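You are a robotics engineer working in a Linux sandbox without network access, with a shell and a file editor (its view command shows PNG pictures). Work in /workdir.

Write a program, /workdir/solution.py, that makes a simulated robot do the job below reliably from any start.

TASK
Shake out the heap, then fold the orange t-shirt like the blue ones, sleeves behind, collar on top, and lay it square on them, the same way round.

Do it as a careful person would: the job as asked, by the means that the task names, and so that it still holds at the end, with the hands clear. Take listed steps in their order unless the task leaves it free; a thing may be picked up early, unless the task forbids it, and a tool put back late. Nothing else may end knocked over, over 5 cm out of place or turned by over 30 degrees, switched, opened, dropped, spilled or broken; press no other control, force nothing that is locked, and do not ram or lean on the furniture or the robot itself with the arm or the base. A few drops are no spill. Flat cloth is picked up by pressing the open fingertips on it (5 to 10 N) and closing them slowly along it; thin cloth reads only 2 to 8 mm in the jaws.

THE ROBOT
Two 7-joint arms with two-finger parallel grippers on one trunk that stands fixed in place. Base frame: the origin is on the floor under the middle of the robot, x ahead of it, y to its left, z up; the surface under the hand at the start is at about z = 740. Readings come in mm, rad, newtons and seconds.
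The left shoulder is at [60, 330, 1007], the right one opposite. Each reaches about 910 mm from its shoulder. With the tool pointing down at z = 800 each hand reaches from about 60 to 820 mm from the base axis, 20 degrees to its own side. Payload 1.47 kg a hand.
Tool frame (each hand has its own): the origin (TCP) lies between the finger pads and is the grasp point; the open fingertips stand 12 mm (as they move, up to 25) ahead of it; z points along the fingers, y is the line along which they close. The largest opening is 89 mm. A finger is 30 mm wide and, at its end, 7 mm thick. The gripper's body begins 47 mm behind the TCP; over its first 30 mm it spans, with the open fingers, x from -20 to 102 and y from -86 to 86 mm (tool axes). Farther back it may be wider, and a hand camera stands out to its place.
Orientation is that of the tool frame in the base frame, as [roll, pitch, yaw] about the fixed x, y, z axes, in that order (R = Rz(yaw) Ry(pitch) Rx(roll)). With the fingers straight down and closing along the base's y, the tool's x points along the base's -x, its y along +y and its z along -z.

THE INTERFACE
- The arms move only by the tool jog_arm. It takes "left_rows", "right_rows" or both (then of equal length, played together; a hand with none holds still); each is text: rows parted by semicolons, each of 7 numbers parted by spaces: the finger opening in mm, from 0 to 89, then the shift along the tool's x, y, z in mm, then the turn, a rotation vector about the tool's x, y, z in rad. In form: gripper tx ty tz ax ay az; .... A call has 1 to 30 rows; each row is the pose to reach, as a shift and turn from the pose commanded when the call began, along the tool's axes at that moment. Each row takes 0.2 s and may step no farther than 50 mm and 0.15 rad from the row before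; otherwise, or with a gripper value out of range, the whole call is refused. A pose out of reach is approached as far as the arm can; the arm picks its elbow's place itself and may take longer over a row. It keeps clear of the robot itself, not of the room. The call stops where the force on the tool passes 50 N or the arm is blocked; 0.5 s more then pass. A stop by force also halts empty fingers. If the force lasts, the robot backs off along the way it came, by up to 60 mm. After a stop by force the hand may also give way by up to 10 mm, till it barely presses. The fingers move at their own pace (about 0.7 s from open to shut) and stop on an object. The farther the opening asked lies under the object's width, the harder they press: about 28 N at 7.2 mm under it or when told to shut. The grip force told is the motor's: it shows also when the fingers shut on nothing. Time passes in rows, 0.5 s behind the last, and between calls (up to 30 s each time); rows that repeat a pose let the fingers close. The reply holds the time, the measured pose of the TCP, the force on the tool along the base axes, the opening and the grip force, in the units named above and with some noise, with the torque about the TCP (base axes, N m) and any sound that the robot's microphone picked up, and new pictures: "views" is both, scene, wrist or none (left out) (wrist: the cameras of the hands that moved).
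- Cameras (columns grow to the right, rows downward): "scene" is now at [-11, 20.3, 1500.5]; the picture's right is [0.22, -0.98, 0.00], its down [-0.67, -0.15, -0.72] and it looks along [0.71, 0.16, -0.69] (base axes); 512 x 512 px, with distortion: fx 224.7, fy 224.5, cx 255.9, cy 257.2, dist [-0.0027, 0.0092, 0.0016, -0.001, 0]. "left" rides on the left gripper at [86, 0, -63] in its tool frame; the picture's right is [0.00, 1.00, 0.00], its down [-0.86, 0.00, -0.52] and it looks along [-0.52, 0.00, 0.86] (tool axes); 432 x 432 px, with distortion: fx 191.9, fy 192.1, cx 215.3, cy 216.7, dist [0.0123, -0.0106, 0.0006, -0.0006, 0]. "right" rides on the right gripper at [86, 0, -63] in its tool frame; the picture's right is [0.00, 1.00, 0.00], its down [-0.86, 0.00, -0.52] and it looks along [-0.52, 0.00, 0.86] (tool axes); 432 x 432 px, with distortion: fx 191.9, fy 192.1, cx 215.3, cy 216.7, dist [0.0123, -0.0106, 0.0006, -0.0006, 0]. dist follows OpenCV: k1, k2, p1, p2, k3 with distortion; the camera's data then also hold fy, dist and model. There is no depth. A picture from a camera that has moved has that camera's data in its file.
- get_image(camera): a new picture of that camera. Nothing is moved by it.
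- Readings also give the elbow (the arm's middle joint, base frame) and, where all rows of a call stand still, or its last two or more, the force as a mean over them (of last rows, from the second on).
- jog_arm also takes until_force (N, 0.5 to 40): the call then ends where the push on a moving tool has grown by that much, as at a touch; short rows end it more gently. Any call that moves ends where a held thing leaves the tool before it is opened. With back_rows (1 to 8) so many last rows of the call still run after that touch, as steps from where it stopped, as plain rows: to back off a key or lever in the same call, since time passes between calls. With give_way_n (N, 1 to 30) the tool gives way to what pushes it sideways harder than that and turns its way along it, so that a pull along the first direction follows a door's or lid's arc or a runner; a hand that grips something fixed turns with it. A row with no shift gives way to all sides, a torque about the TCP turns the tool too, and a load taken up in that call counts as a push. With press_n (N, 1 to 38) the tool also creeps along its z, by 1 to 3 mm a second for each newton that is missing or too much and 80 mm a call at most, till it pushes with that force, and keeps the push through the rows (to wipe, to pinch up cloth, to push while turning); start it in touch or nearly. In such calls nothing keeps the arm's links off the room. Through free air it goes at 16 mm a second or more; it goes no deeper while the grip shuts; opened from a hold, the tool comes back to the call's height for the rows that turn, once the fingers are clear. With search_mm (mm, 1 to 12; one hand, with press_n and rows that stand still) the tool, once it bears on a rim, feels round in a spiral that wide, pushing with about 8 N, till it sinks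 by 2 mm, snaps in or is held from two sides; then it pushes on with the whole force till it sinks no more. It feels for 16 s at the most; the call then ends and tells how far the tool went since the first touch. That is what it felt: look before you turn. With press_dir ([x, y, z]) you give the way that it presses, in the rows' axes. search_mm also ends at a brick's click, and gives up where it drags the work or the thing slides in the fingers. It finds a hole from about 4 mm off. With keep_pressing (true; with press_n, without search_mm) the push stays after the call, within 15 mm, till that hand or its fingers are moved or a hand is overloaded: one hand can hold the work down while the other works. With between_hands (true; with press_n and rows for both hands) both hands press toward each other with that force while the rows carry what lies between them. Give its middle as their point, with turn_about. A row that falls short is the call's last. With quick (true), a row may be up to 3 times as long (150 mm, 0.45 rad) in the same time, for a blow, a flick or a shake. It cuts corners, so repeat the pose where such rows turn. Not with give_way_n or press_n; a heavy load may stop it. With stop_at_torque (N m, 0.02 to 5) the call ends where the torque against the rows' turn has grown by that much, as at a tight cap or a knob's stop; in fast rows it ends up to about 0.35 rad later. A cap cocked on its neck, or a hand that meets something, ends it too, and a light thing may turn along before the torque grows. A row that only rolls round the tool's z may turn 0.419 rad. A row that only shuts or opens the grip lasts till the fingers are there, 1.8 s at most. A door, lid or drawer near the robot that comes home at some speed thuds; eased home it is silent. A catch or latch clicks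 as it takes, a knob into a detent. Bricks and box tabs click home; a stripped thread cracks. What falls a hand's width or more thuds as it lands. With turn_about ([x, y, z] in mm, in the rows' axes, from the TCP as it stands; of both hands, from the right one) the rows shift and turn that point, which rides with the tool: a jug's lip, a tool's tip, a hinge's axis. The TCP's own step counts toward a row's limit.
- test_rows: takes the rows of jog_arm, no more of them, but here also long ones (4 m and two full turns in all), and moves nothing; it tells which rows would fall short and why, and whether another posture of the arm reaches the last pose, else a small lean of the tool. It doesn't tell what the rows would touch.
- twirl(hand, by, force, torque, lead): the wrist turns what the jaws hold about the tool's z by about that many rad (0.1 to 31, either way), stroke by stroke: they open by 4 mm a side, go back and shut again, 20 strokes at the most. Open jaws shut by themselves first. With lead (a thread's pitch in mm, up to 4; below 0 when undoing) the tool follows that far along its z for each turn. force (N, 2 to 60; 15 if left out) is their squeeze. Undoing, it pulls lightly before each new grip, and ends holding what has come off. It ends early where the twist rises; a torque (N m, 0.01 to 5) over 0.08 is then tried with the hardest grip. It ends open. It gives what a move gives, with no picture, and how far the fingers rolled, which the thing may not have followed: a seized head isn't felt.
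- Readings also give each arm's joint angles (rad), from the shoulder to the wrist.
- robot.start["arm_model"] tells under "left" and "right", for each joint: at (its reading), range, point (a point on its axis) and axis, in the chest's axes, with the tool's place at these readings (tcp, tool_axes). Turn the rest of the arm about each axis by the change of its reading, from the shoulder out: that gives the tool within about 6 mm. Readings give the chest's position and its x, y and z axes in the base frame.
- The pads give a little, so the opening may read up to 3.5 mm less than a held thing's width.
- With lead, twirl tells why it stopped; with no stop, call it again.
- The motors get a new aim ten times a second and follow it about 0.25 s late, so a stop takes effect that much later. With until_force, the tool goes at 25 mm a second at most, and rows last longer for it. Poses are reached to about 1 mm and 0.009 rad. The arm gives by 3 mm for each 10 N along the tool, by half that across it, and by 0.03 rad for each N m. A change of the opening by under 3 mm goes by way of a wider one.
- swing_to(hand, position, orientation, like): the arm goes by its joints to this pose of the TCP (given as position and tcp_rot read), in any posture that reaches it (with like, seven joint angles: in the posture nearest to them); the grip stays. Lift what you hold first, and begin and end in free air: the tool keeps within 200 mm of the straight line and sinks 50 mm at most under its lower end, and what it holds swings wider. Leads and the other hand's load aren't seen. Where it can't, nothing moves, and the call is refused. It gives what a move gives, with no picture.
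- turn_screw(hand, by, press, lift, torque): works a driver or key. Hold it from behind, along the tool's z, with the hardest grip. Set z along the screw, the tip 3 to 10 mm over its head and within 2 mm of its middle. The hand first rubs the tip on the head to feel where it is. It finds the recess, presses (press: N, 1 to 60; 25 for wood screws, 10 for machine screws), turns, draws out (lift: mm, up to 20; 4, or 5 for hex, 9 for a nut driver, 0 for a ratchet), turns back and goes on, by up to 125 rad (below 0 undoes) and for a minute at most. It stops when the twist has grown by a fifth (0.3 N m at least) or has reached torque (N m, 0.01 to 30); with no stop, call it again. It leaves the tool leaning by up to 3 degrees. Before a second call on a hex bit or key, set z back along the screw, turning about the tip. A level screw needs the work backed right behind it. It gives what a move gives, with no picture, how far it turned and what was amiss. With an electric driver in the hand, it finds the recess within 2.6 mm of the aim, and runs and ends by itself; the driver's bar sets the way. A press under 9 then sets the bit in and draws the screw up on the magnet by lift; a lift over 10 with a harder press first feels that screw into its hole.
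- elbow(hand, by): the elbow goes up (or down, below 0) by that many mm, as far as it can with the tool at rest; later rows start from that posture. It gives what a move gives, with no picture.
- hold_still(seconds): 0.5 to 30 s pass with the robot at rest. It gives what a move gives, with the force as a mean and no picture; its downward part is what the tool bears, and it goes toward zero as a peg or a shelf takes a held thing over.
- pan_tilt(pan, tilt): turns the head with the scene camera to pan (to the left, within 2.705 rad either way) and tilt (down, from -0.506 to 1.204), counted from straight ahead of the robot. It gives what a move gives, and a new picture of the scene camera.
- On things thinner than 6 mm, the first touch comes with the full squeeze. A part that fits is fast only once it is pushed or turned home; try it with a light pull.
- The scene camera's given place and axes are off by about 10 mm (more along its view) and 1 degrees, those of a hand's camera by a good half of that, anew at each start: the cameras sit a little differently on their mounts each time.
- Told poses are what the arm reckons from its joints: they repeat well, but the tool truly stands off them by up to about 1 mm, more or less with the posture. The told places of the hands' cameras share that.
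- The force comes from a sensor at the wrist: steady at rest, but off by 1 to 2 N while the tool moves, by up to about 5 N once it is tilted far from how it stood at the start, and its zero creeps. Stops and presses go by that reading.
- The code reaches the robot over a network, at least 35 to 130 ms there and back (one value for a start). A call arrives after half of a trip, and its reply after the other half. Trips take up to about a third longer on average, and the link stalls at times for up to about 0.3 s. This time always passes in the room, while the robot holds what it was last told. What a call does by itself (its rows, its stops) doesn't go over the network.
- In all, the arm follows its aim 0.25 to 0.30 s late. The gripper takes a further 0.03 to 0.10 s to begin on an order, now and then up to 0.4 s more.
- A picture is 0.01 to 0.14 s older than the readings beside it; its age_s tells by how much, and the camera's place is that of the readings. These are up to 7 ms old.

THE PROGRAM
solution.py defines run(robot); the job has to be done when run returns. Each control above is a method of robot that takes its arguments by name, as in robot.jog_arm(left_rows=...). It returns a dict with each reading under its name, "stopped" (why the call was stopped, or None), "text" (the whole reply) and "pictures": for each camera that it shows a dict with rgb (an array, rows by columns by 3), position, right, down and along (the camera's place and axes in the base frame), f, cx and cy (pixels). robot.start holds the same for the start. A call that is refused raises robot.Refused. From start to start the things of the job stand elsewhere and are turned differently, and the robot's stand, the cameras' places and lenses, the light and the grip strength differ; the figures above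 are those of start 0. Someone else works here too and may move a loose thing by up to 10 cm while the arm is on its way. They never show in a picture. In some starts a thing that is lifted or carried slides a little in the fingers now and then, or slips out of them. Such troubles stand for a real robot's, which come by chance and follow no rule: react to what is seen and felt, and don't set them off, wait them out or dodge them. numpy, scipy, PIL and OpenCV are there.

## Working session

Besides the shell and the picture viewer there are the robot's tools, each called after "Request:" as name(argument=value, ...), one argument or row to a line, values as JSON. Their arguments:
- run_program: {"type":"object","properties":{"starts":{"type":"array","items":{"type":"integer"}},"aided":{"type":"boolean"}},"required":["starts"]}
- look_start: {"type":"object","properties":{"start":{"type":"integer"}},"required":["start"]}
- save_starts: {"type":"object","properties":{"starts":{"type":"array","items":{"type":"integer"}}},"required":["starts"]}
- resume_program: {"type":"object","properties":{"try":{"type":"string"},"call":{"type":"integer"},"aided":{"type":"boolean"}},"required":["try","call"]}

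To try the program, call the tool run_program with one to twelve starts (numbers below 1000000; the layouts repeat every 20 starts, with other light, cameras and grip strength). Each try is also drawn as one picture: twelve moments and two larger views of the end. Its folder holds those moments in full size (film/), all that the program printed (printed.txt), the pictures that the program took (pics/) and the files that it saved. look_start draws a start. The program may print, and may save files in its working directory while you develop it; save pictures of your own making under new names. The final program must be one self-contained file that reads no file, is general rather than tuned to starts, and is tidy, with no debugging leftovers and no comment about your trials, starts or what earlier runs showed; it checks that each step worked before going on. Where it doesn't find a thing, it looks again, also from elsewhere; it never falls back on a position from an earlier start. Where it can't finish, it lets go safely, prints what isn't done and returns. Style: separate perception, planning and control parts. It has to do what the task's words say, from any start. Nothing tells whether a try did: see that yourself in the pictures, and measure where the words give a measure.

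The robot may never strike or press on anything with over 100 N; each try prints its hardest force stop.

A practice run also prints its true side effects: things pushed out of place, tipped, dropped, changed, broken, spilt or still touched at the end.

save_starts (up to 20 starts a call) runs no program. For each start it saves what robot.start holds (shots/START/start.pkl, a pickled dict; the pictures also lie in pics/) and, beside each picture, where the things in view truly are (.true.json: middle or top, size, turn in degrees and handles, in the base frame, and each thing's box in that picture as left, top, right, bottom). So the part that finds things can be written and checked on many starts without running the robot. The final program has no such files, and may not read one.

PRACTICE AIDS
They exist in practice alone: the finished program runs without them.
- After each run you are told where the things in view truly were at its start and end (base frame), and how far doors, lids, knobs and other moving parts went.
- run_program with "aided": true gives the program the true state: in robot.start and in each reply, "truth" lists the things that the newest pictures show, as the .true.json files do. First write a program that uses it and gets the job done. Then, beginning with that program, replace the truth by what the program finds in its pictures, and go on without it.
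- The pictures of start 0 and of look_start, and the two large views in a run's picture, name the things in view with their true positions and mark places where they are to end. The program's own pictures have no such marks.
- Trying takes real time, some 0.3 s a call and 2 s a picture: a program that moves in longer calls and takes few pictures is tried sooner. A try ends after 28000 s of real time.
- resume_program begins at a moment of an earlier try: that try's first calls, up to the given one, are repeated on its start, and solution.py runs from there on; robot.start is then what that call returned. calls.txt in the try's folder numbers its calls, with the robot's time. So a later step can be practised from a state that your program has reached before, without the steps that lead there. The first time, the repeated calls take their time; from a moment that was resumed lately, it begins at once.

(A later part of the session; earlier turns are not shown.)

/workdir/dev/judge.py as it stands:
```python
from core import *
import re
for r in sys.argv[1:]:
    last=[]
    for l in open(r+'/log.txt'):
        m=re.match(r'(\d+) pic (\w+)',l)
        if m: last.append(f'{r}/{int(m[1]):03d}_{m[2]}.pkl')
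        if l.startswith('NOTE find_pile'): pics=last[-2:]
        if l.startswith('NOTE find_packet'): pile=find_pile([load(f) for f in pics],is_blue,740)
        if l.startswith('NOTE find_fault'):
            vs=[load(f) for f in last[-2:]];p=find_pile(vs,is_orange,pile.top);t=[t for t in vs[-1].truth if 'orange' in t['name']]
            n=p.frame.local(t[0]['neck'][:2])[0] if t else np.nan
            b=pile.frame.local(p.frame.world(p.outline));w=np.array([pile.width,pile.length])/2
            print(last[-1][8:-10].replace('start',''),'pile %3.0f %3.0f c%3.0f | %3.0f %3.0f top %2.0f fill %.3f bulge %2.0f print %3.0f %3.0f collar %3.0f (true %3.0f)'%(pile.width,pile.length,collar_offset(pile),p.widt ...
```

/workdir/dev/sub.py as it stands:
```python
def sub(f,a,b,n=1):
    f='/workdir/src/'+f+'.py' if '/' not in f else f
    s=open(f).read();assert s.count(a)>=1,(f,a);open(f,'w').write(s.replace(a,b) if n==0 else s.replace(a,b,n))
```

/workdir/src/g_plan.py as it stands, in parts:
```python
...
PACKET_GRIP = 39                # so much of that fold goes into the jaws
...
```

View /workdir/pics/a.png

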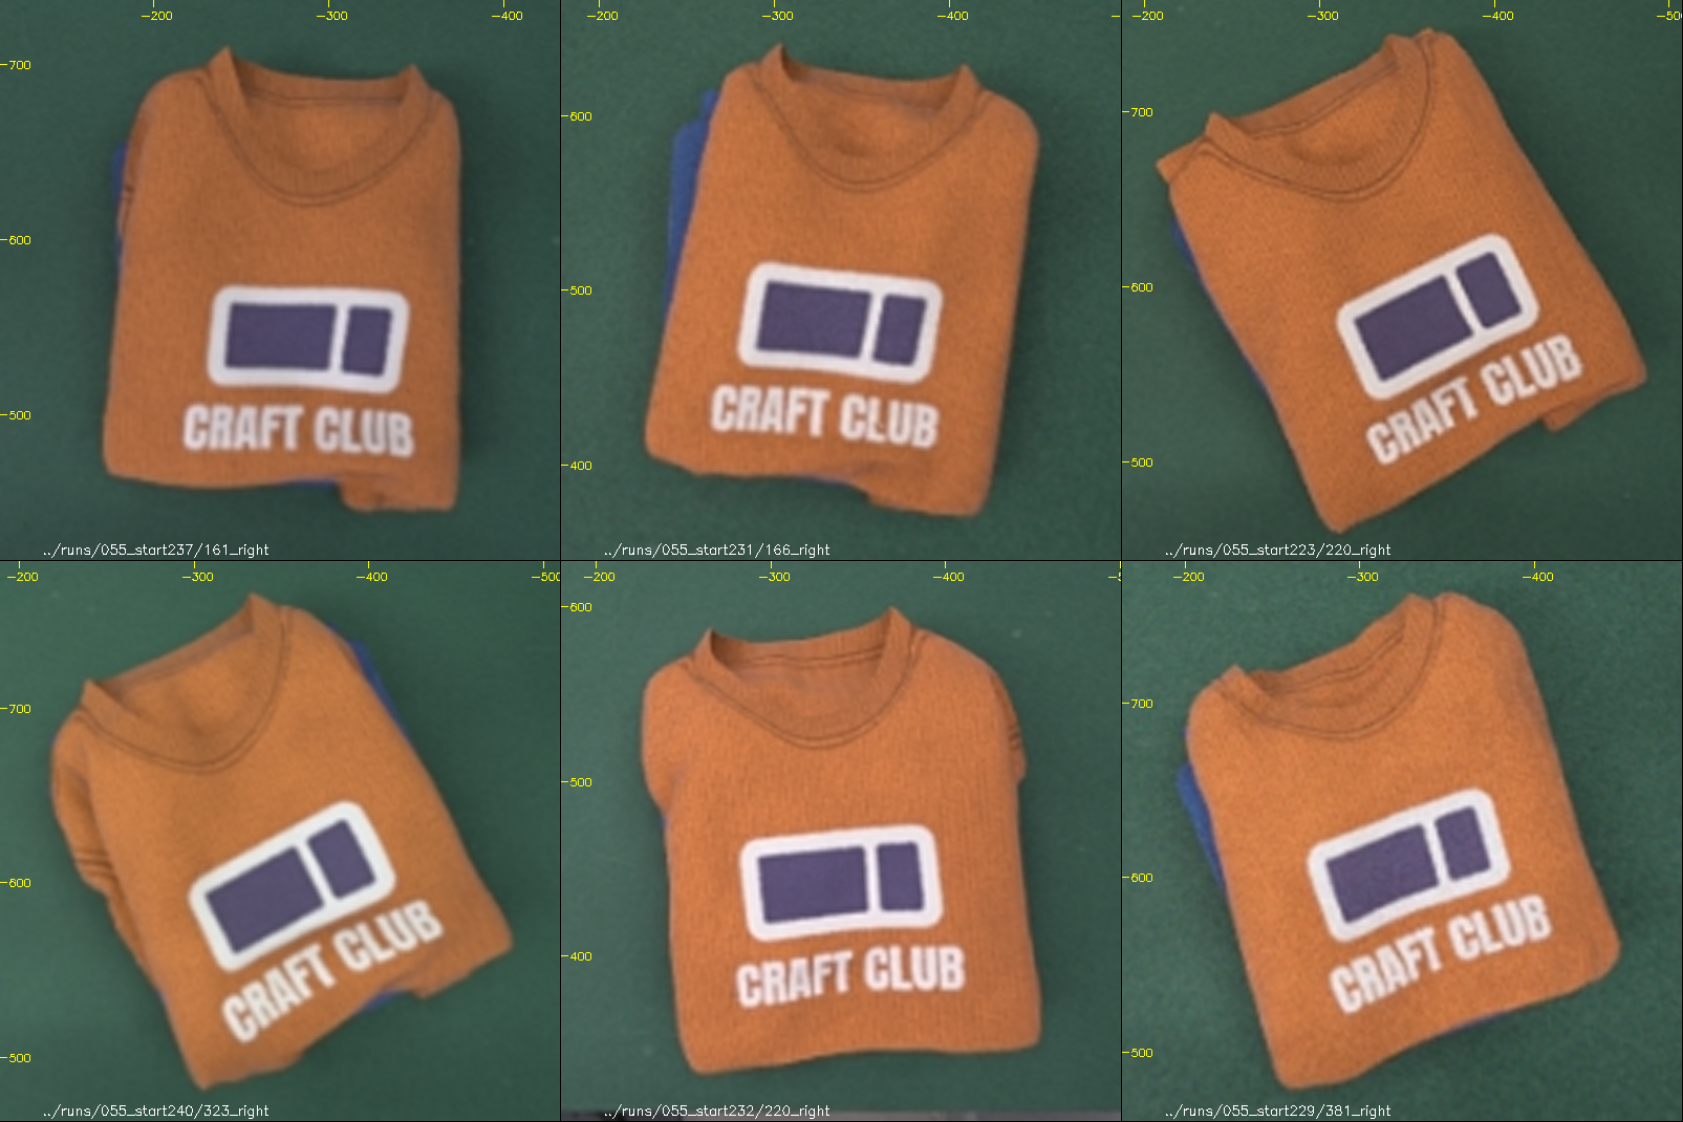

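```bash
cd /workdir/dev; python3 spreads.py ../runs/055_start228 ../runs/055_start234 ../runs/055_start224 ../runs/055_start229 ../runs/055_start235 ../runs/055_start232 ../runs/055_start225; cat ../src/d_lie.py | sed -n 1,85p; sed -n 85,136p ../src/c_map.py
```

```text
Lie = namedtuple('Lie', 'kind corners')
Lie.__doc__ = "Two free corners of the shirt, of the kind 'hem' or 'cuffs'."


def fold_along(a, b, stays):
    """The shirt's outline when folded along a-b, with the side of the point `stays` left in place."""
    normal = unit(perp(b - a))
    normal *= np.sign((stays - a) @ normal)
    sheet = Frame((400, 0), 0)
    cells = sheet.local(MAP_XY[draw([sheet.world(SHIRT)])])
    cells -= 2 * np.minimum((cells - a) @ normal, 0)[:, None] * normal
    mask = np.zeros(MAP_SHAPE, bool)
    mask[tuple(np.round((sheet.world(cells) - MAP_ORIGIN) / CELL).astype(int).T)] = True
    border = sheet.local(outline(ndimage.binary_closing(mask, iterations=2)))
    return cv2.approxPolyDP(border.astype(np.float32), 3, True)[:, 0].astype(float)


def patterns():
    """The outlines that the shirt takes when laid down from two of its corners.

    Each comes with the corners to go on by, and with whether the body lies plain in it.
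    """
    flip = np.array([-1.0, 1.0])
    hem, cuffs = Lie('hem', np.array([HEM, HEM * flip])), Lie('cuffs', np.array([CUFF_TOP, CUFF_TOP * flip]))
    yield SHIRT, hem, True
    for held, other, stays, lie in (
            (CUFF_TOP, CUFF_TOP, HEM, hem), (CUFF_LOW, CUFF_LOW, HEM, hem),
            (CUFF_TOP, CUFF_LOW, HEM, hem), (CUFF_TOP, SHOULDER, HEM, hem),
            (HEM, NECK, HEM * flip, hem), (HEM, SHOULDER, HEM * flip, hem),
            (HEM, CUFF_TOP, CUFF_TOP, cuffs)):
        shape = fold_along(np.array(held, float), other * flip, stays)
        yield shape, lie, stays is HEM
        if held != other:
            yield shape * flip, lie, stays is HEM


def evenly(curve, step=4.0):
    """Points at even steps along a curve, as complex numbers."""
    length = np.r_[0, np.cumsum(distance(curve[1:], curve[:-1]))]
    return np.interp(np.linspace(0, length[-1], round(length[-1] / step) + 1), length, curve @ [1, 1j])


def ripples(curves):
    """How far the points of each curve lie to its side, with its overall bend played down."""
    chords = curves[:, -1:] - curves[:, :1]
    aside = np.imag((curves - curves[:, :1]) * np.conj(chords)) / np.maximum(abs(chords), 1)
    bends = np.vander(np.linspace(-1, 1, curves.shape[1]), 4)
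    return aside - 0.8 * aside @ (bends @ np.linalg.pinv(bends))


def find_cuffs(top):
    """The sleeves' tips, found along the outline from the notch of the neck; None without one."""
    border = ndimage.gaussian_filter1d(top.outline, 1.5, axis=0, mode='wrap')
    border = evenly(np.vstack([border, border[:1]]))[:-1]
    if np.imag(np.conj(border) * np.roll(border, -1)).sum() < 0:
        border = border[::-1]
    notch = evenly(np.vstack([NECKLINE[::-1] * [-1, 1], NECKLINE]))
    stretches = np.array([np.roll(border, len(notch) // 2 - i)[:len(notch)] for i in range(len(border))])
    misfit = np.std(ripples(stretches) - ripples(notch[None]), axis=1)
    if misfit.min() > 1.8:
        return None
    border = np.roll(border, -misfit.argmin())
    chords = np.roll(border, -12) - np.roll(border, 12)
    bulge = -np.imag((border - np.roll(border, 12)) * np.conj(chords)) / np.maximum(abs(chords), 1)
    tips = [border[steps[bulge[steps].argmax()]] for steps in (np.arange(45, 85), -np.arange(45, 85))]
    return [np.array([tip.real, tip.imag]) for tip in tips]


def recognise(top):
    """Pairs of corners to lift the shirt by, the surest first; a mere heap has none."""
    if top.area < 0.45 * SHIRT_AREA:
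        return []
    fits = [(*fit_outline(top.cloth, shape, np.arange(0, 2 * np.pi, 0.25)), lie, plain)
            for shape, lie, plain in patterns()]
    frame, score, (kind, corners), plain = max(fits, key=lambda fit: fit[1] + 0.04 * (fit[2].kind == 'cuffs'))
    outward = {'hem': (1, 1), 'cuffs': (1, -0.3)}[kind]
    fitted = Lie(kind, [top.extreme(frame.u * outward[0] * np.sign(corner[0]) + frame.v * outward[1],
                                    frame.world(corner)) for corner in corners])
    cuffs = find_cuffs(top)
    lies = [Lie('cuffs', cuffs)] if cuffs else []
    if score > 0.84:
        lies.insert(0 if plain else 1, fitted)
    return lies



# ---------------------------------------------------------------------------------------
# Perception: the shirt and the pile
# ---------------------------------------------------------------------------------------

NECK, SHOULDER, CUFF_TOP = (52, 0), (171, 52), (253, 98)
CUFF_LOW, ARMPIT, HEM = (213, 191), (171, 191), (171, 484)
HALF_SHIRT = np.array([(20, 10), NECK, (62, 14), SHOULDER, CUFF_TOP, CUFF_LOW, ARMPIT, HEM], float)
SHIRT = np.vstack([HALF_SHIRT, HALF_SHIRT[::-1] * [-1, 1]])
NECKLINE = np.array([(6, 14), (20, 12), (40, 7), (57, 0), (70, 9), (95, 21)], float)
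SHIRT_AREA = cv2.contourArea(SHIRT.astype(np.float32))


def draw(polygons, shrink=1):
    """A mask of the map's cells inside any of the polygons."""
    canvas = np.zeros((MAP_SHAPE[0] // shrink, MAP_SHAPE[1] // shrink), np.uint8)
    for polygon in polygons:
        if len(polygon) > 2:
            cells = (polygon - MAP_ORIGIN)[:, ::-1] / (CELL * shrink)
            cv2.fillPoly(canvas, [np.round(cells * 16).astype(np.int32)], 1, shift=4)
    return canvas > 0


def overlap(a, b):
    return np.count_nonzero(a & b) / max(np.count_nonzero(a | b), 1)


def refine(cost, guess, steps, rounds=150):
    guess = np.asarray(guess, float)
    simplex = np.vstack([guess, guess + np.diag(steps)])
    best = minimize(cost, guess, method='Nelder-Mead',
                    options={'initial_simplex': simplex, 'maxfev': rounds, 'xatol': 0.05})
    return best.fun, best.x


def fit_outline(mask, polygon, angles, within=True):
    """The frame in which a polygon covers a mask best `within` a region, and how well it does."""
    middle = MAP_XY[mask].mean(0)
    moments = cv2.moments(polygon.astype(np.float32))
    centroid = np.array([moments['m10'], moments['m01']]) / moments['m00']

    def frame(x):
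        return Frame(Frame(x[:2], x[2]).world(-centroid), x[2])

    def cost(x):
        return -overlap(mask & within, draw([frame(x).world(polygon)]) & within)

    guesses = sorted((np.r_[middle, angle] for angle in angles), key=cost)[:2]
    score, best = min((refine(cost, guess, [8, 8, 0.06]) for guess in guesses), key=lambda r: r[0])
    return frame(best), -score
```

View /workdir/pics/a.png

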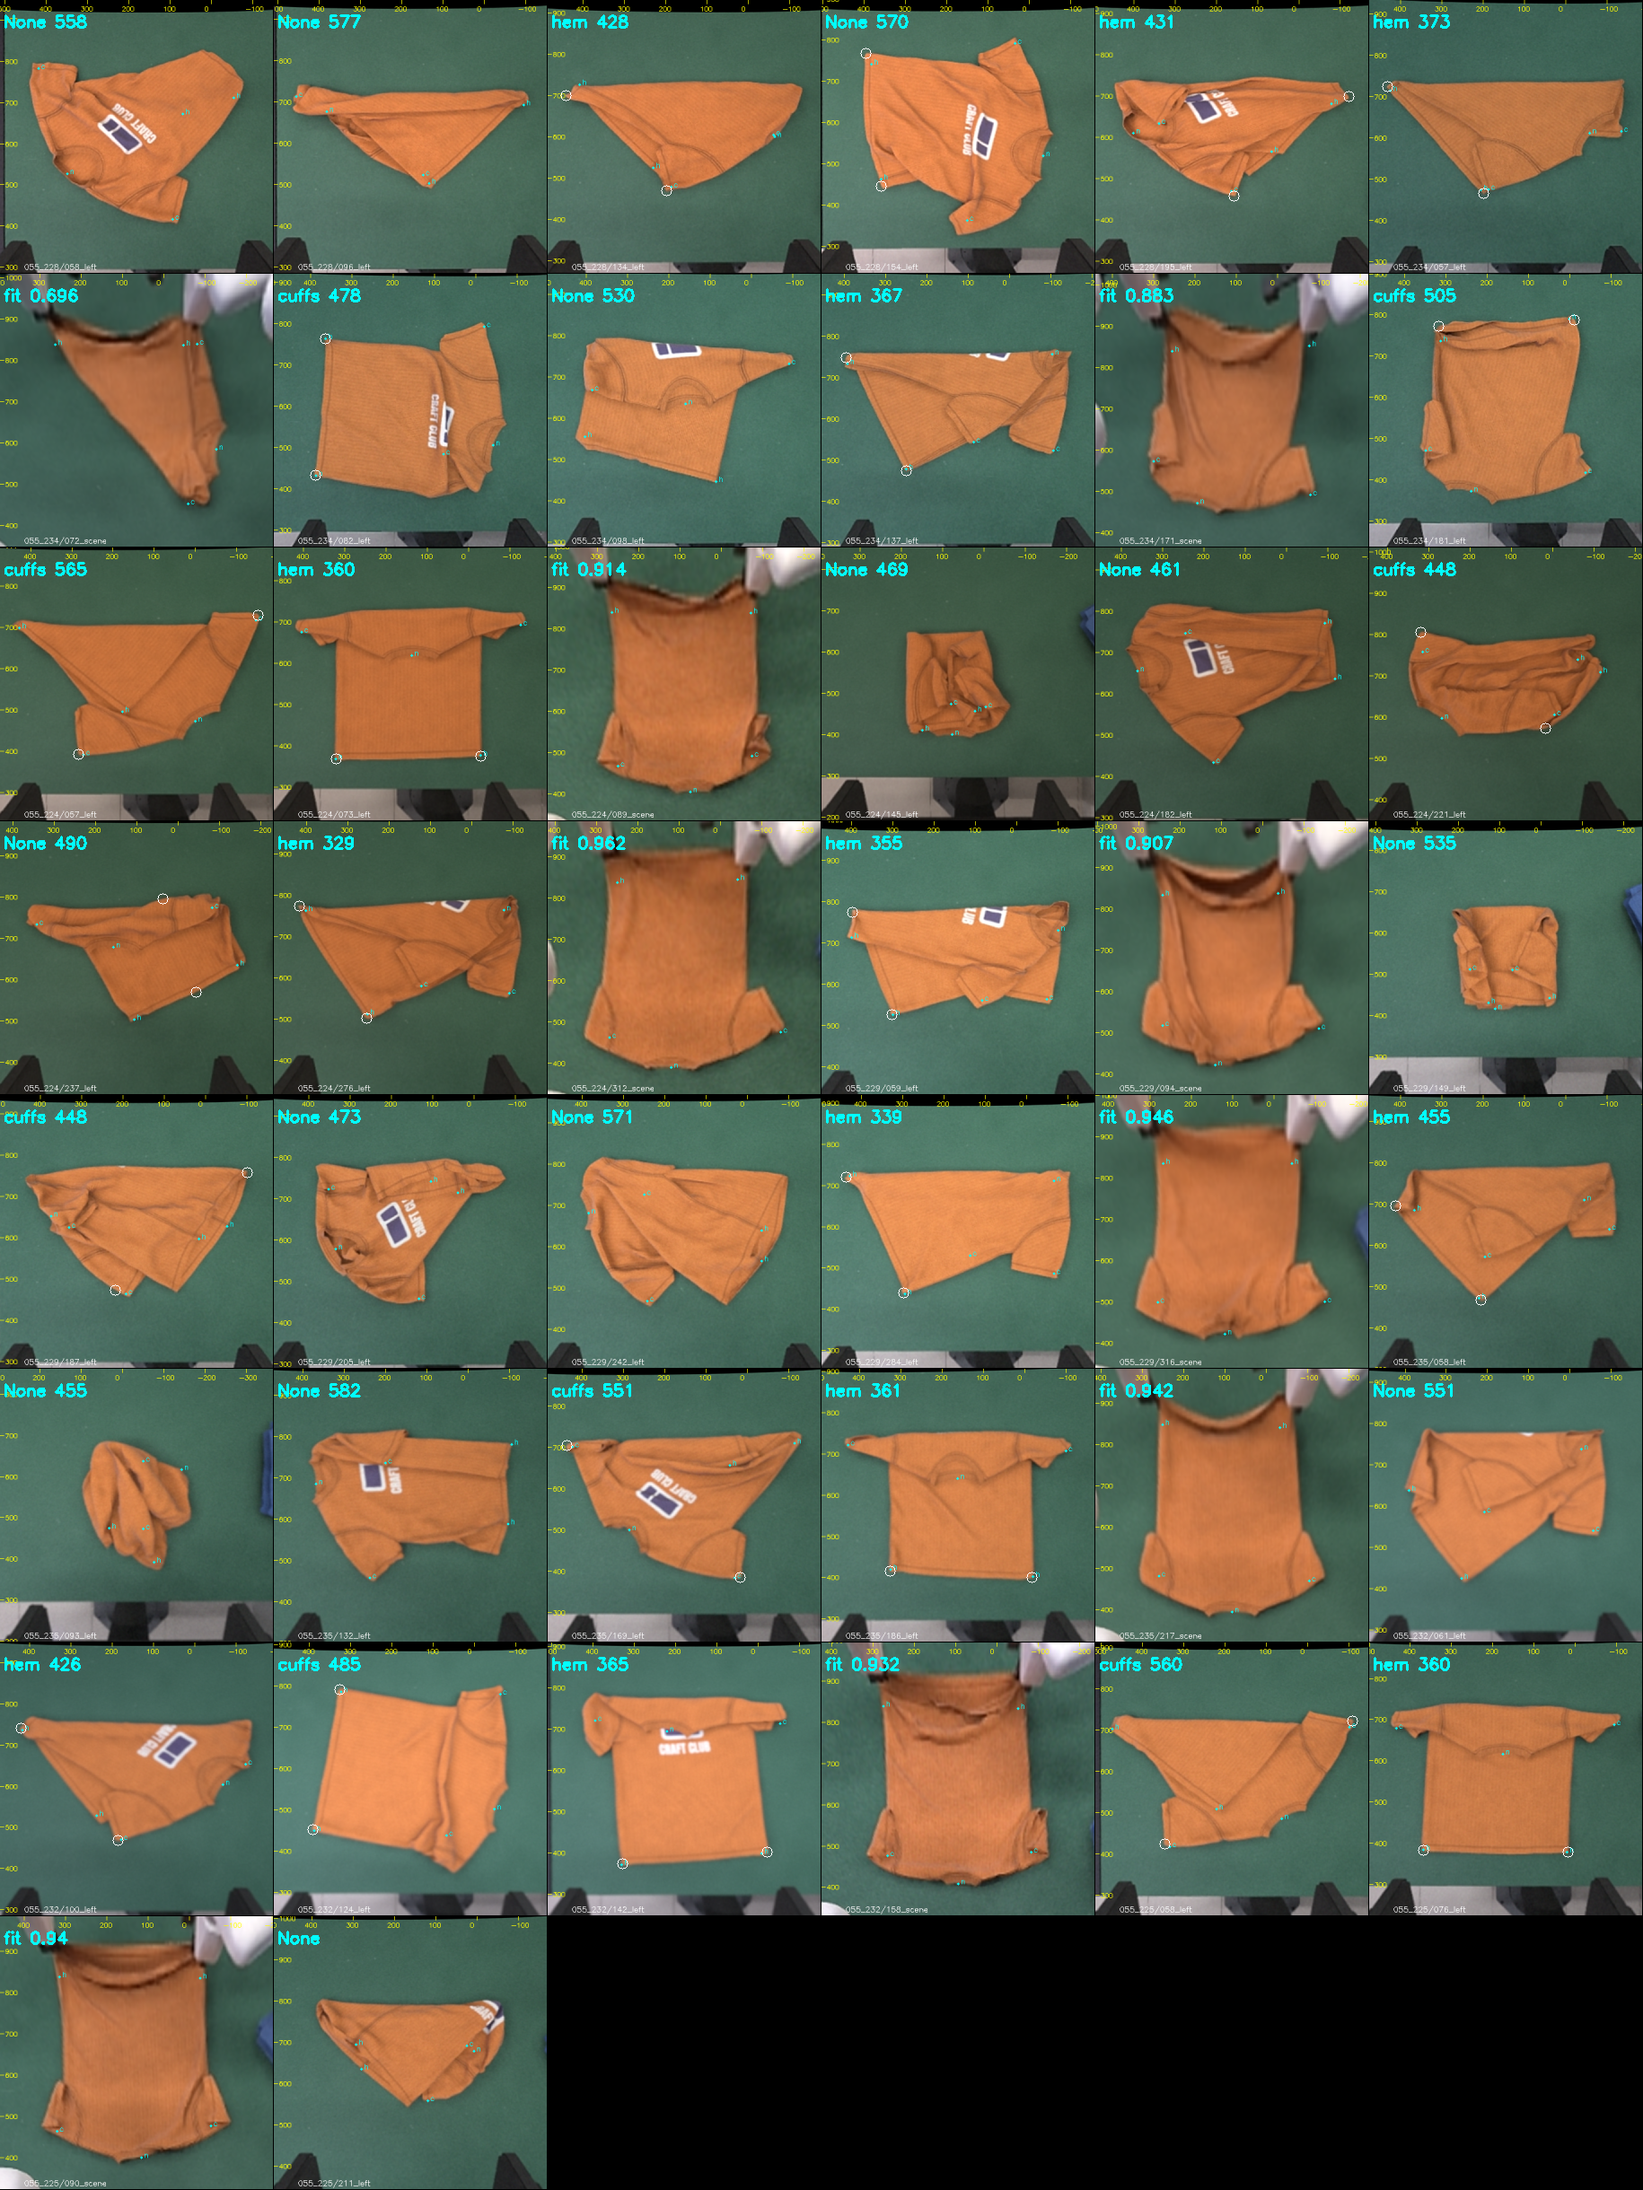

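```bash
cd /workdir/dev; cat > /tmp/ed.py <<'E'
from sub import sub
sub('d_pile', "out.max() - np.median(out[edge]) if", "out.max() - np.percentile(out[edge], 30) if")
sub('h_task', "end = PACKET_GRIP + 8 - half", "end = PACKET_GRIP + 5 - half")
sub('h_task', "PATIENCE = 1500 ", "PATIENCE = 1900 ")
sub('h_task', "ATTEMPTS = 12", "ATTEMPTS = 20")
E
PYTHONPATH=. python3 /tmp/ed.py; python3 judge.py ../runs/055_* ../runs/053_* | cut -c1-200 | sed 's/pile.*|//'; for r in ../runs/055_*; do echo -n "$r: "; grep -B3 "find_laid_out" $r/log.txt | grep " pic " | awk '{printf "%s ", $NF}'; echo -n " max "; grep " pic " $r/log.txt | awk '{print $NF}' | grep -E "^[01]\.[0-9]+$" | sort | tail -1; done
```

```text
055_223/220  209 251 top 43 fill 0.884 bulge  8 print  -7   5 collar  -5 (true  -4) edges   4  -4  -6   6 ang  0.01 None
055_224/375  212 236 top 46 fill 0.873 bulge 10 print -19  25 collar -10 (true  -9) edges   1   2   2  -0 ang  0.02 does not show its collar in the middle
055_225/152  225 242 top 38 fill 0.831 bulge 15 print -11   9 collar -11 (true -11) edges  -3  -2   6   1 ang  0.02 is not a rectangle
055_226/154  210 246 top 40 fill 0.887 bulge  6 print  -0   1 collar   4 (true   4) edges   6   5   2  13 ang  0.03 None
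055_229/381  213 252 top 38 fill 0.870 bulge 10 print  -2  21 collar   4 (true   3) edges  -1   4  -3  14 ang -0.01 None
055_231/166  201 251 top 38 fill 0.874 bulge  9 print   1  11 collar   5 (true   7) edges   2  -1  -8  11 ang -0.04 None
055_232/220  217 257 top 34 fill 0.879 bulge 10 print   4  17 collar   8 (true  12) edges  -1  -7   2   9 ang  0.03 None
055_235/292  205 249 top 40 fill 0.867 bulge 10 print   5  22 collar  -5 (true   6) edges   1  -2  -9   7 ang  0.01 None
055_237/161  205 256 top 40 fill 0.866 bulge 12 print -11   7 collar -10 (true  -9) edges  10  -4  -4  12 ang -0.01 None
055_240/168  233 250 top 30 fill 0.884 bulge 10 print -19   5 collar -15 (true -14) edges  -7  -4  15   6 ang  0.02 does not show its collar in the middle
055_240/323  197 244 top 43 fill 0.873 bulge 10 print  -0   9 collar  -6 (true  -5) edges   8   3  -1  10 ang  0.06 None
053_200/146  222 250 top 38 fill 0.877 bulge 11 print  -2  10 collar   9 (true   5) edges   4  -7  12   5 ang  0.02 None
053_201/215  199 237 top 44 fill 0.894 bulge  9 print  -0  11 collar  12 (true   6) edges   8   0 -11  -5 ang -0.01 None
053_203/152  229 247 top 40 fill 0.849 bulge 14 print  -2   5 collar   5 (true   5) edges  -7 -10   5  -5 ang -0.04 is not a rectangle
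053_203/302  209 253 top 33 fill 0.874 bulge 12 print -16  15 collar -21 (true -20) edges   7  -7   3   8 ang  0.04 does not show its collar in the middle
053_207/151  193 247 top 44 fill 0.883 bulge  8 print   5   7 collar   1 (true  -2) edges  14  -3  -8   4 ang -0.02 is not of the size of the blue ones
053_207/325  223 247 top 32 fill 0.890 bulge 14 print  23  -8 collar   5 (true  21) edges  -8  -5  -0   3 ang  0.04 has something sticking out
053_210/301  203 248 top 39 fill 0.899 bulge  7 print  12   7 collar   7 (true   4) edges   6  -3  -7   5 ang -0.01 None
053_213/203  196 247 top 41 fill 0.889 bulge  8 print   9  14 collar   9 (true   6) edges   7  -3 -10  10 ang  0.01 None
053_214/198  227 252 top 39 fill 0.855 bulge 19 print   2  11 collar  -7 (true  -7) edges  -2 -11  12   6 ang -0.03 is not a rectangle
053_215/165  213 252 top 40 fill 0.873 bulge 11 print -15   4 collar -22 (true -24) edges   3 -11  -1   1 ang  0.00 does not show its collar in the middle
053_216/200  219 251 top 28 fill 0.898 bulge  5 print -26   9 collar -19 (true -18) edges  -3 -16   6   4 ang  0.07 does not show its collar in the middle
053_218/288  214 265 top 34 fill 0.819 bulge 18 print   3  -9 collar   4 (true  29) edges  -2  -6   1  23 ang -0.06 is not of the size of the blue ones
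053_222/161  208 250 top 41 fill 0.898 bulge  7 print   2  10 collar  10 (true  11) edges  -4 -15  -9  -4 ang -0.02 None
../runs/055_start223: 0.92  max 0.92
../runs/055_start224: 0.82 0.89  max 0.89
../runs/055_start225: 0.86  max 0.86
../runs/055_start226: 0.85  max 0.85
../runs/055_start228:  max 0.81
../runs/055_start229: 0.76 0.85  max 0.85
../runs/055_start231: 0.83  max 0.83
../runs/055_start232: 0.84  max 0.84
../runs/055_start234: 0.5 0.74  max 0.82
../runs/055_start235: 0.86  max 0.86
../runs/055_start237: 0.87  max 0.87
../runs/055_start240: 0.81 0.87  max 0.87
```

```bash
cd /workdir; cat src/a_geom.py src/b_camera.py; sed -n 1,85p src/c_map.py; awk 'length>120{print FILENAME": "FNR}' src/*.py
```

```text
"""Shake out a heaped t-shirt, fold it like the ones on the pile and lay it on them.

Lengths are in mm and angles in rad, in the robot's base frame.  On a shirt, u runs
across it from its middle line and v runs from the top of the neck towards the hem.
"""
from collections import namedtuple

import cv2
import numpy as np
from scipy import ndimage
from scipy.optimize import least_squares, minimize
from scipy.spatial.transform import Rotation, Slerp

HANDS = ('left', 'right')
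SIDE = {'left': 1, 'right': -1}
OTHER = {'left': 'right', 'right': 'left'}
TABLE_Z = 740.0


def unit(vector):
    vector = np.asarray(vector, float)
    return vector / max(np.linalg.norm(vector), 1e-9)


def perp(vector):
    return np.array([-vector[1], vector[0]], float)


def heading(vector):
    return np.arctan2(vector[1], vector[0])


def direction(angle):
    return np.array([np.cos(angle), np.sin(angle)])


def wrap(angle):
    return (angle + np.pi) % (2 * np.pi) - np.pi


def distance(a, b):
    return np.linalg.norm(np.asarray(a, float) - b, axis=-1)


def at(xy, z):
    return np.array([xy[0], xy[1], z], float)


class Frame:
    """A shirt's (u, v) axes on the table: where its neck is and which way its hem lies."""

    def __init__(self, origin, angle):
        self.origin, self.angle = np.asarray(origin, float), angle
        self.v = direction(angle)
        self.u = perp(self.v)

    def world(self, uv):
        return self.origin + np.asarray(uv, float) @ np.array([self.u, self.v])

    def local(self, xy):
        return (np.asarray(xy, float) - self.origin) @ np.array([self.u, self.v]).T


# ---------------------------------------------------------------------------------------
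# Perception: cameras
# ---------------------------------------------------------------------------------------

class View:
    """One picture with its camera; `fix` is the turn and shift of the camera on its mount."""

    def __init__(self, name, picture, fix=(0,) * 6):
        self.name, self.rgb = name, picture['rgb']
        axes = np.array([picture['right'], picture['down'], picture['along']], float).T
        self.position = np.asarray(picture['position'], float) + axes @ np.asarray(fix[3:], float)
        self.axes = axes @ Rotation.from_rotvec(fix[:3]).as_matrix()
        self.focal = np.array([picture['f'], picture.get('fy', picture['f'])])
        self.centre = np.array([picture['cx'], picture['cy']])
        self.dist = np.asarray(picture.get('dist', [0] * 5), float)

    def slopes(self, points):
        """Tangents of the angles to the right of and below the optical axis."""
        local = (np.asarray(points, float) - self.position) @ self.axes
        return np.clip(local[..., :2] / np.maximum(local[..., 2:], 1e-3), -1.7, 1.7)

    def project(self, points):
        x, y = np.moveaxis(self.slopes(points), -1, 0)
        k1, k2, p1, p2, k3 = self.dist
        r2 = x * x + y * y
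        gain = 1 + r2 * (k1 + r2 * (k2 + r2 * k3))
        bent = np.stack([x * gain + 2 * p1 * x * y + p2 * (r2 + 2 * x * x),
                         y * gain + 2 * p2 * x * y + p1 * (r2 + 2 * y * y)], -1)
        return bent * self.focal + self.centre

    def rays(self, pixels):
        normal = ((np.asarray(pixels, float) - self.centre) / self.focal).reshape(-1, 1, 2)
        slopes = cv2.undistortPoints(normal, np.eye(3), self.dist).reshape(-1, 2)
        return np.c_[slopes, np.ones(len(slopes))] @ self.axes.T


def channels(rgb):
    return np.moveaxis(rgb.astype(np.float32), -1, 0)


def is_orange(rgb):
    r, g, b = channels(rgb)
    return (r > 1.25 * g) & (r > 1.6 * b) & (r > 45) & (g > 0.9 * b)


def is_green(rgb):
    r, g, b = channels(rgb)
    return (g - 0.7 * r - 0.3 * b > 0.12 * g) & (g > 0.93 * b) & (g > 12)


def is_blue(rgb):
    r, g, b = channels(rgb)
    return (b > 1.2 * g) & (b > 1.45 * r) & (b > 35)


def is_white(rgb, cloth_red):
    """The print's white, judged against the brightness of the cloth round it."""
    r, g, b = channels(rgb)
    return (b > 0.62 * r) & (g > 0.72 * r) & (r > 0.62 * cloth_red)


def largest_blob(mask):
    labels, count = ndimage.label(mask)
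    if count == 0:
        return mask
    return labels == 1 + np.argmax(np.bincount(labels.ravel())[1:])


def table_rim(rgb):
    """Sub-pixel points on the outline of the green table top."""
    smooth = cv2.GaussianBlur(rgb.astype(np.float32), (0, 0), 0.8)
    greenness = smooth @ np.array([-0.7, 1.0, -0.3], np.float32)
    mask = cv2.morphologyEx(is_green(smooth).astype(np.uint8), cv2.MORPH_OPEN, np.ones((5, 5)))
    offsets = np.arange(-4, 4.1, 0.5)
    found = [np.zeros((0, 2))]
    for contour in cv2.findContours(mask, cv2.RETR_EXTERNAL, cv2.CHAIN_APPROX_NONE)[0]:
        points = contour[:, 0].astype(float)
        if len(points) < 200:
            continue
        normals = (np.roll(points, -5, 0) - np.roll(points, 5, 0))[:, ::-1] * [-1, 1]
        normals /= np.linalg.norm(normals, axis=1, keepdims=True) + 1e-9
        inside = (points.min(1) > 6) & (points.max(1) < len(mask) - 7)
        points, normals = points[inside][::3], normals[inside][::3]
        probes = points[:, None] + normals[:, None] * offsets[:, None]
        profile = ndimage.map_coordinates(greenness, [probes[..., 1], probes[..., 0]], order=1)
        inner, outer = profile[:, :3].mean(1), profile[:, -3:].mean(1)
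        clean = (inner > 8) & (outer < 0.4 * inner) & (outer > -0.5 * inner)
        share = (profile - outer[:, None])[clean] / (inner - outer)[clean, None]
        found.append(points[clean] + normals[clean] * (0.5 * share.sum(1) - 4.25)[:, None])
    return np.vstack(found)


def calibrate(views):
    """Mounting errors of all cameras, from the table's outline being one flat rectangle.

    Returns the fix of each camera and the table's near, far, right and left edge.
    """
    names = HANDS + ('scene',)
    spread = np.array([[0.008] * 3 + [4, 4, 8]] * 2 + [[0.014] * 3 + [8, 8, 16]])
    rims = [(view, table_rim(view.rgb)) for view in views]
    rims = [(view, view.rays(rim) @ view.axes) for view, rim in rims if len(rim) > 10]

    def on_table(x):
        fixes = dict(zip(names, x[:18].reshape(3, 6) * spread))
        points, pixel = [], []
        for view, local in rims:
            fix = fixes[view.name]
            rays = local @ (view.axes @ Rotation.from_rotvec(fix[:3]).as_matrix()).T
            eye = view.position + view.axes @ fix[3:]
            fall = np.maximum(-rays[:, 2], 0.05)
            depth = (eye[2] - TABLE_Z) / fall
            points.append(eye[:2] + rays[:, :2] * depth[:, None])
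            pixel.append(depth * np.linalg.norm(rays, axis=1) / fall / view.focal[0])
        along = direction(x[22])
        return np.vstack(points) @ np.array([along, perp(along)]).T, np.concatenate(pixel)

    points, _ = on_table(np.zeros(23))
    edges = []
    for axis in (0, 1):
        low, high = np.percentile(points[:, axis], [0.5, 99.5])
        edges += [np.median(points[abs(points[:, axis] - end) < 45, axis]) for end in (low, high)]
    x = np.r_[np.zeros(18), edges, 0]
    for gate in (40, 15, 6):
        points, pixel = on_table(x)
        gaps = abs(points[:, [0, 0, 1, 1]] - x[18:22])
        edge = gaps.argmin(1)
        near = np.flatnonzero(gaps.min(1) < gate * np.maximum(1, pixel / 3))

        def residuals(x):
            miss = (on_table(x)[0][near, edge[near] // 2] - x[18 + edge[near]]) / pixel[near]
            soft = gate / 8
            robust = np.sign(miss) * soft * np.sqrt(np.log1p((miss / soft) ** 2))
            return np.r_[robust, 0.8 * x[:18], (x[18:22] - edges) / 200, x[22] / 0.2]

        x = least_squares(residuals, x, x_scale=np.r_[np.ones(18), [5] * 4, 0.005], max_nfev=15).x
    return dict(zip(names, x[:18].reshape(3, 6) * spread)), x[18:22]


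# ---------------------------------------------------------------------------------------
# Perception: the table from above
# ---------------------------------------------------------------------------------------

CELL = 2.0
MAP_ORIGIN = np.array([200.0, -720.0])
MAP_SHAPE = (440, 680)
MAP_XY = MAP_ORIGIN + CELL * np.moveaxis(np.indices(MAP_SHAPE), 0, -1)


def gripper_mask(view):
    """The pixels of a hand camera that its own gripper may hide."""
    below = (np.indices(view.rgb.shape[:2])[0] - view.centre[1]) / view.focal[1]
    plain = is_orange(view.rgb) | is_green(view.rgb) | is_blue(view.rgb)
    other = ndimage.binary_opening(~plain & (below > 0.1), iterations=2)
    mask = ndimage.binary_propagation(below > 0.7, mask=other | (below > 0.7))
    return ndimage.binary_dilation(mask, iterations=3).astype(np.uint8)


def rectify(view, z):
    """The picture laid on the level plane z, and the cells that the camera sees there."""
    points = np.dstack([MAP_XY, np.full(MAP_SHAPE, z)])
    pixels = view.project(points).astype(np.float32)
    seen = (pixels.min(-1) > 1) & (pixels.max(-1) < len(view.rgb) - 2)
    rgb = cv2.remap(view.rgb, pixels[..., 0], pixels[..., 1], cv2.INTER_LINEAR)
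    if view.name in HANDS:
        seen &= cv2.remap(gripper_mask(view), pixels[..., 0], pixels[..., 1], cv2.INTER_NEAREST) == 0
    return rgb, seen


def outline(mask):
    """The outer boundary of the largest blob, as points on the table."""
    contours = cv2.findContours(mask.astype(np.uint8), cv2.RETR_EXTERNAL, cv2.CHAIN_APPROX_NONE)[0]
    if not contours:
        return np.zeros((0, 2))
    return MAP_ORIGIN + CELL * max(contours, key=cv2.contourArea)[:, 0, ::-1]


class TopView:
    """What lies on the table, from one or more views; the earlier views take precedence."""

    def __init__(self, views, z=TABLE_Z + 4):
        self.rgb = np.zeros(MAP_SHAPE + (3,), np.uint8)
        self.seen = np.zeros(MAP_SHAPE, bool)
        for view in views:
            rgb, seen = rectify(view, z)
            self.rgb[seen & ~self.seen] = rgb[seen & ~self.seen]
            self.seen |= seen
        orange = largest_blob(ndimage.binary_opening(is_orange(self.rgb)))
        red, green, _ = channels(self.rgb)
        orange = ndimage.binary_dilation(orange, iterations=3, mask=red > 1.12 * green)
        self.cloth, self.print = orange, np.zeros(MAP_SHAPE, bool)
        if orange.any():
            hull = cv2.convexHull(np.argwhere(orange)[:, ::-1].astype(np.int32))
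            within = cv2.fillConvexPoly(np.zeros(MAP_SHAPE, np.uint8), hull, 1) > 0
            white = within & is_white(self.rgb, np.median(self.rgb[orange][:, 0]))
            white &= ~is_green(self.rgb)
            closed = ndimage.binary_closing(orange | white, iterations=2)
            self.cloth = largest_blob(ndimage.binary_fill_holes(closed))
            self.print = white & ~orange & ndimage.binary_fill_holes(orange)
        self.points = MAP_XY[self.cloth]
        self.outline = outline(self.cloth)
        self.area = len(self.points) * CELL ** 2

    def edge(self, near, outward, span=45, half_width=15):
        """Where the cloth ends, going outward along a finger's track through `near`."""
        along = (self.points - near) @ outward
        track = (abs((self.points - near) @ perp(outward)) < half_width) & (abs(along) < span)
        if track.sum() < 12 or along[track].max() > span - 2 * CELL:
            return None
        return near + outward * (np.sort(along[track])[-3] + CELL / 2)

    def extreme(self, outward, near=None, radius=80):
        """The point of the outline that stands out farthest in a direction."""
        points = self.outline
        if near is not None and (distance(points, near) < radius).any():
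            points = points[distance(points, near) < radius]
        along = points @ outward
        return points[along > along.max() - 2.5].mean(0)

    def deepest(self):
        """The point of the cloth that is farthest from its outline."""
        return self.points[ndimage.distance_transform_edt(self.cloth)[self.cloth].argmax()]
```

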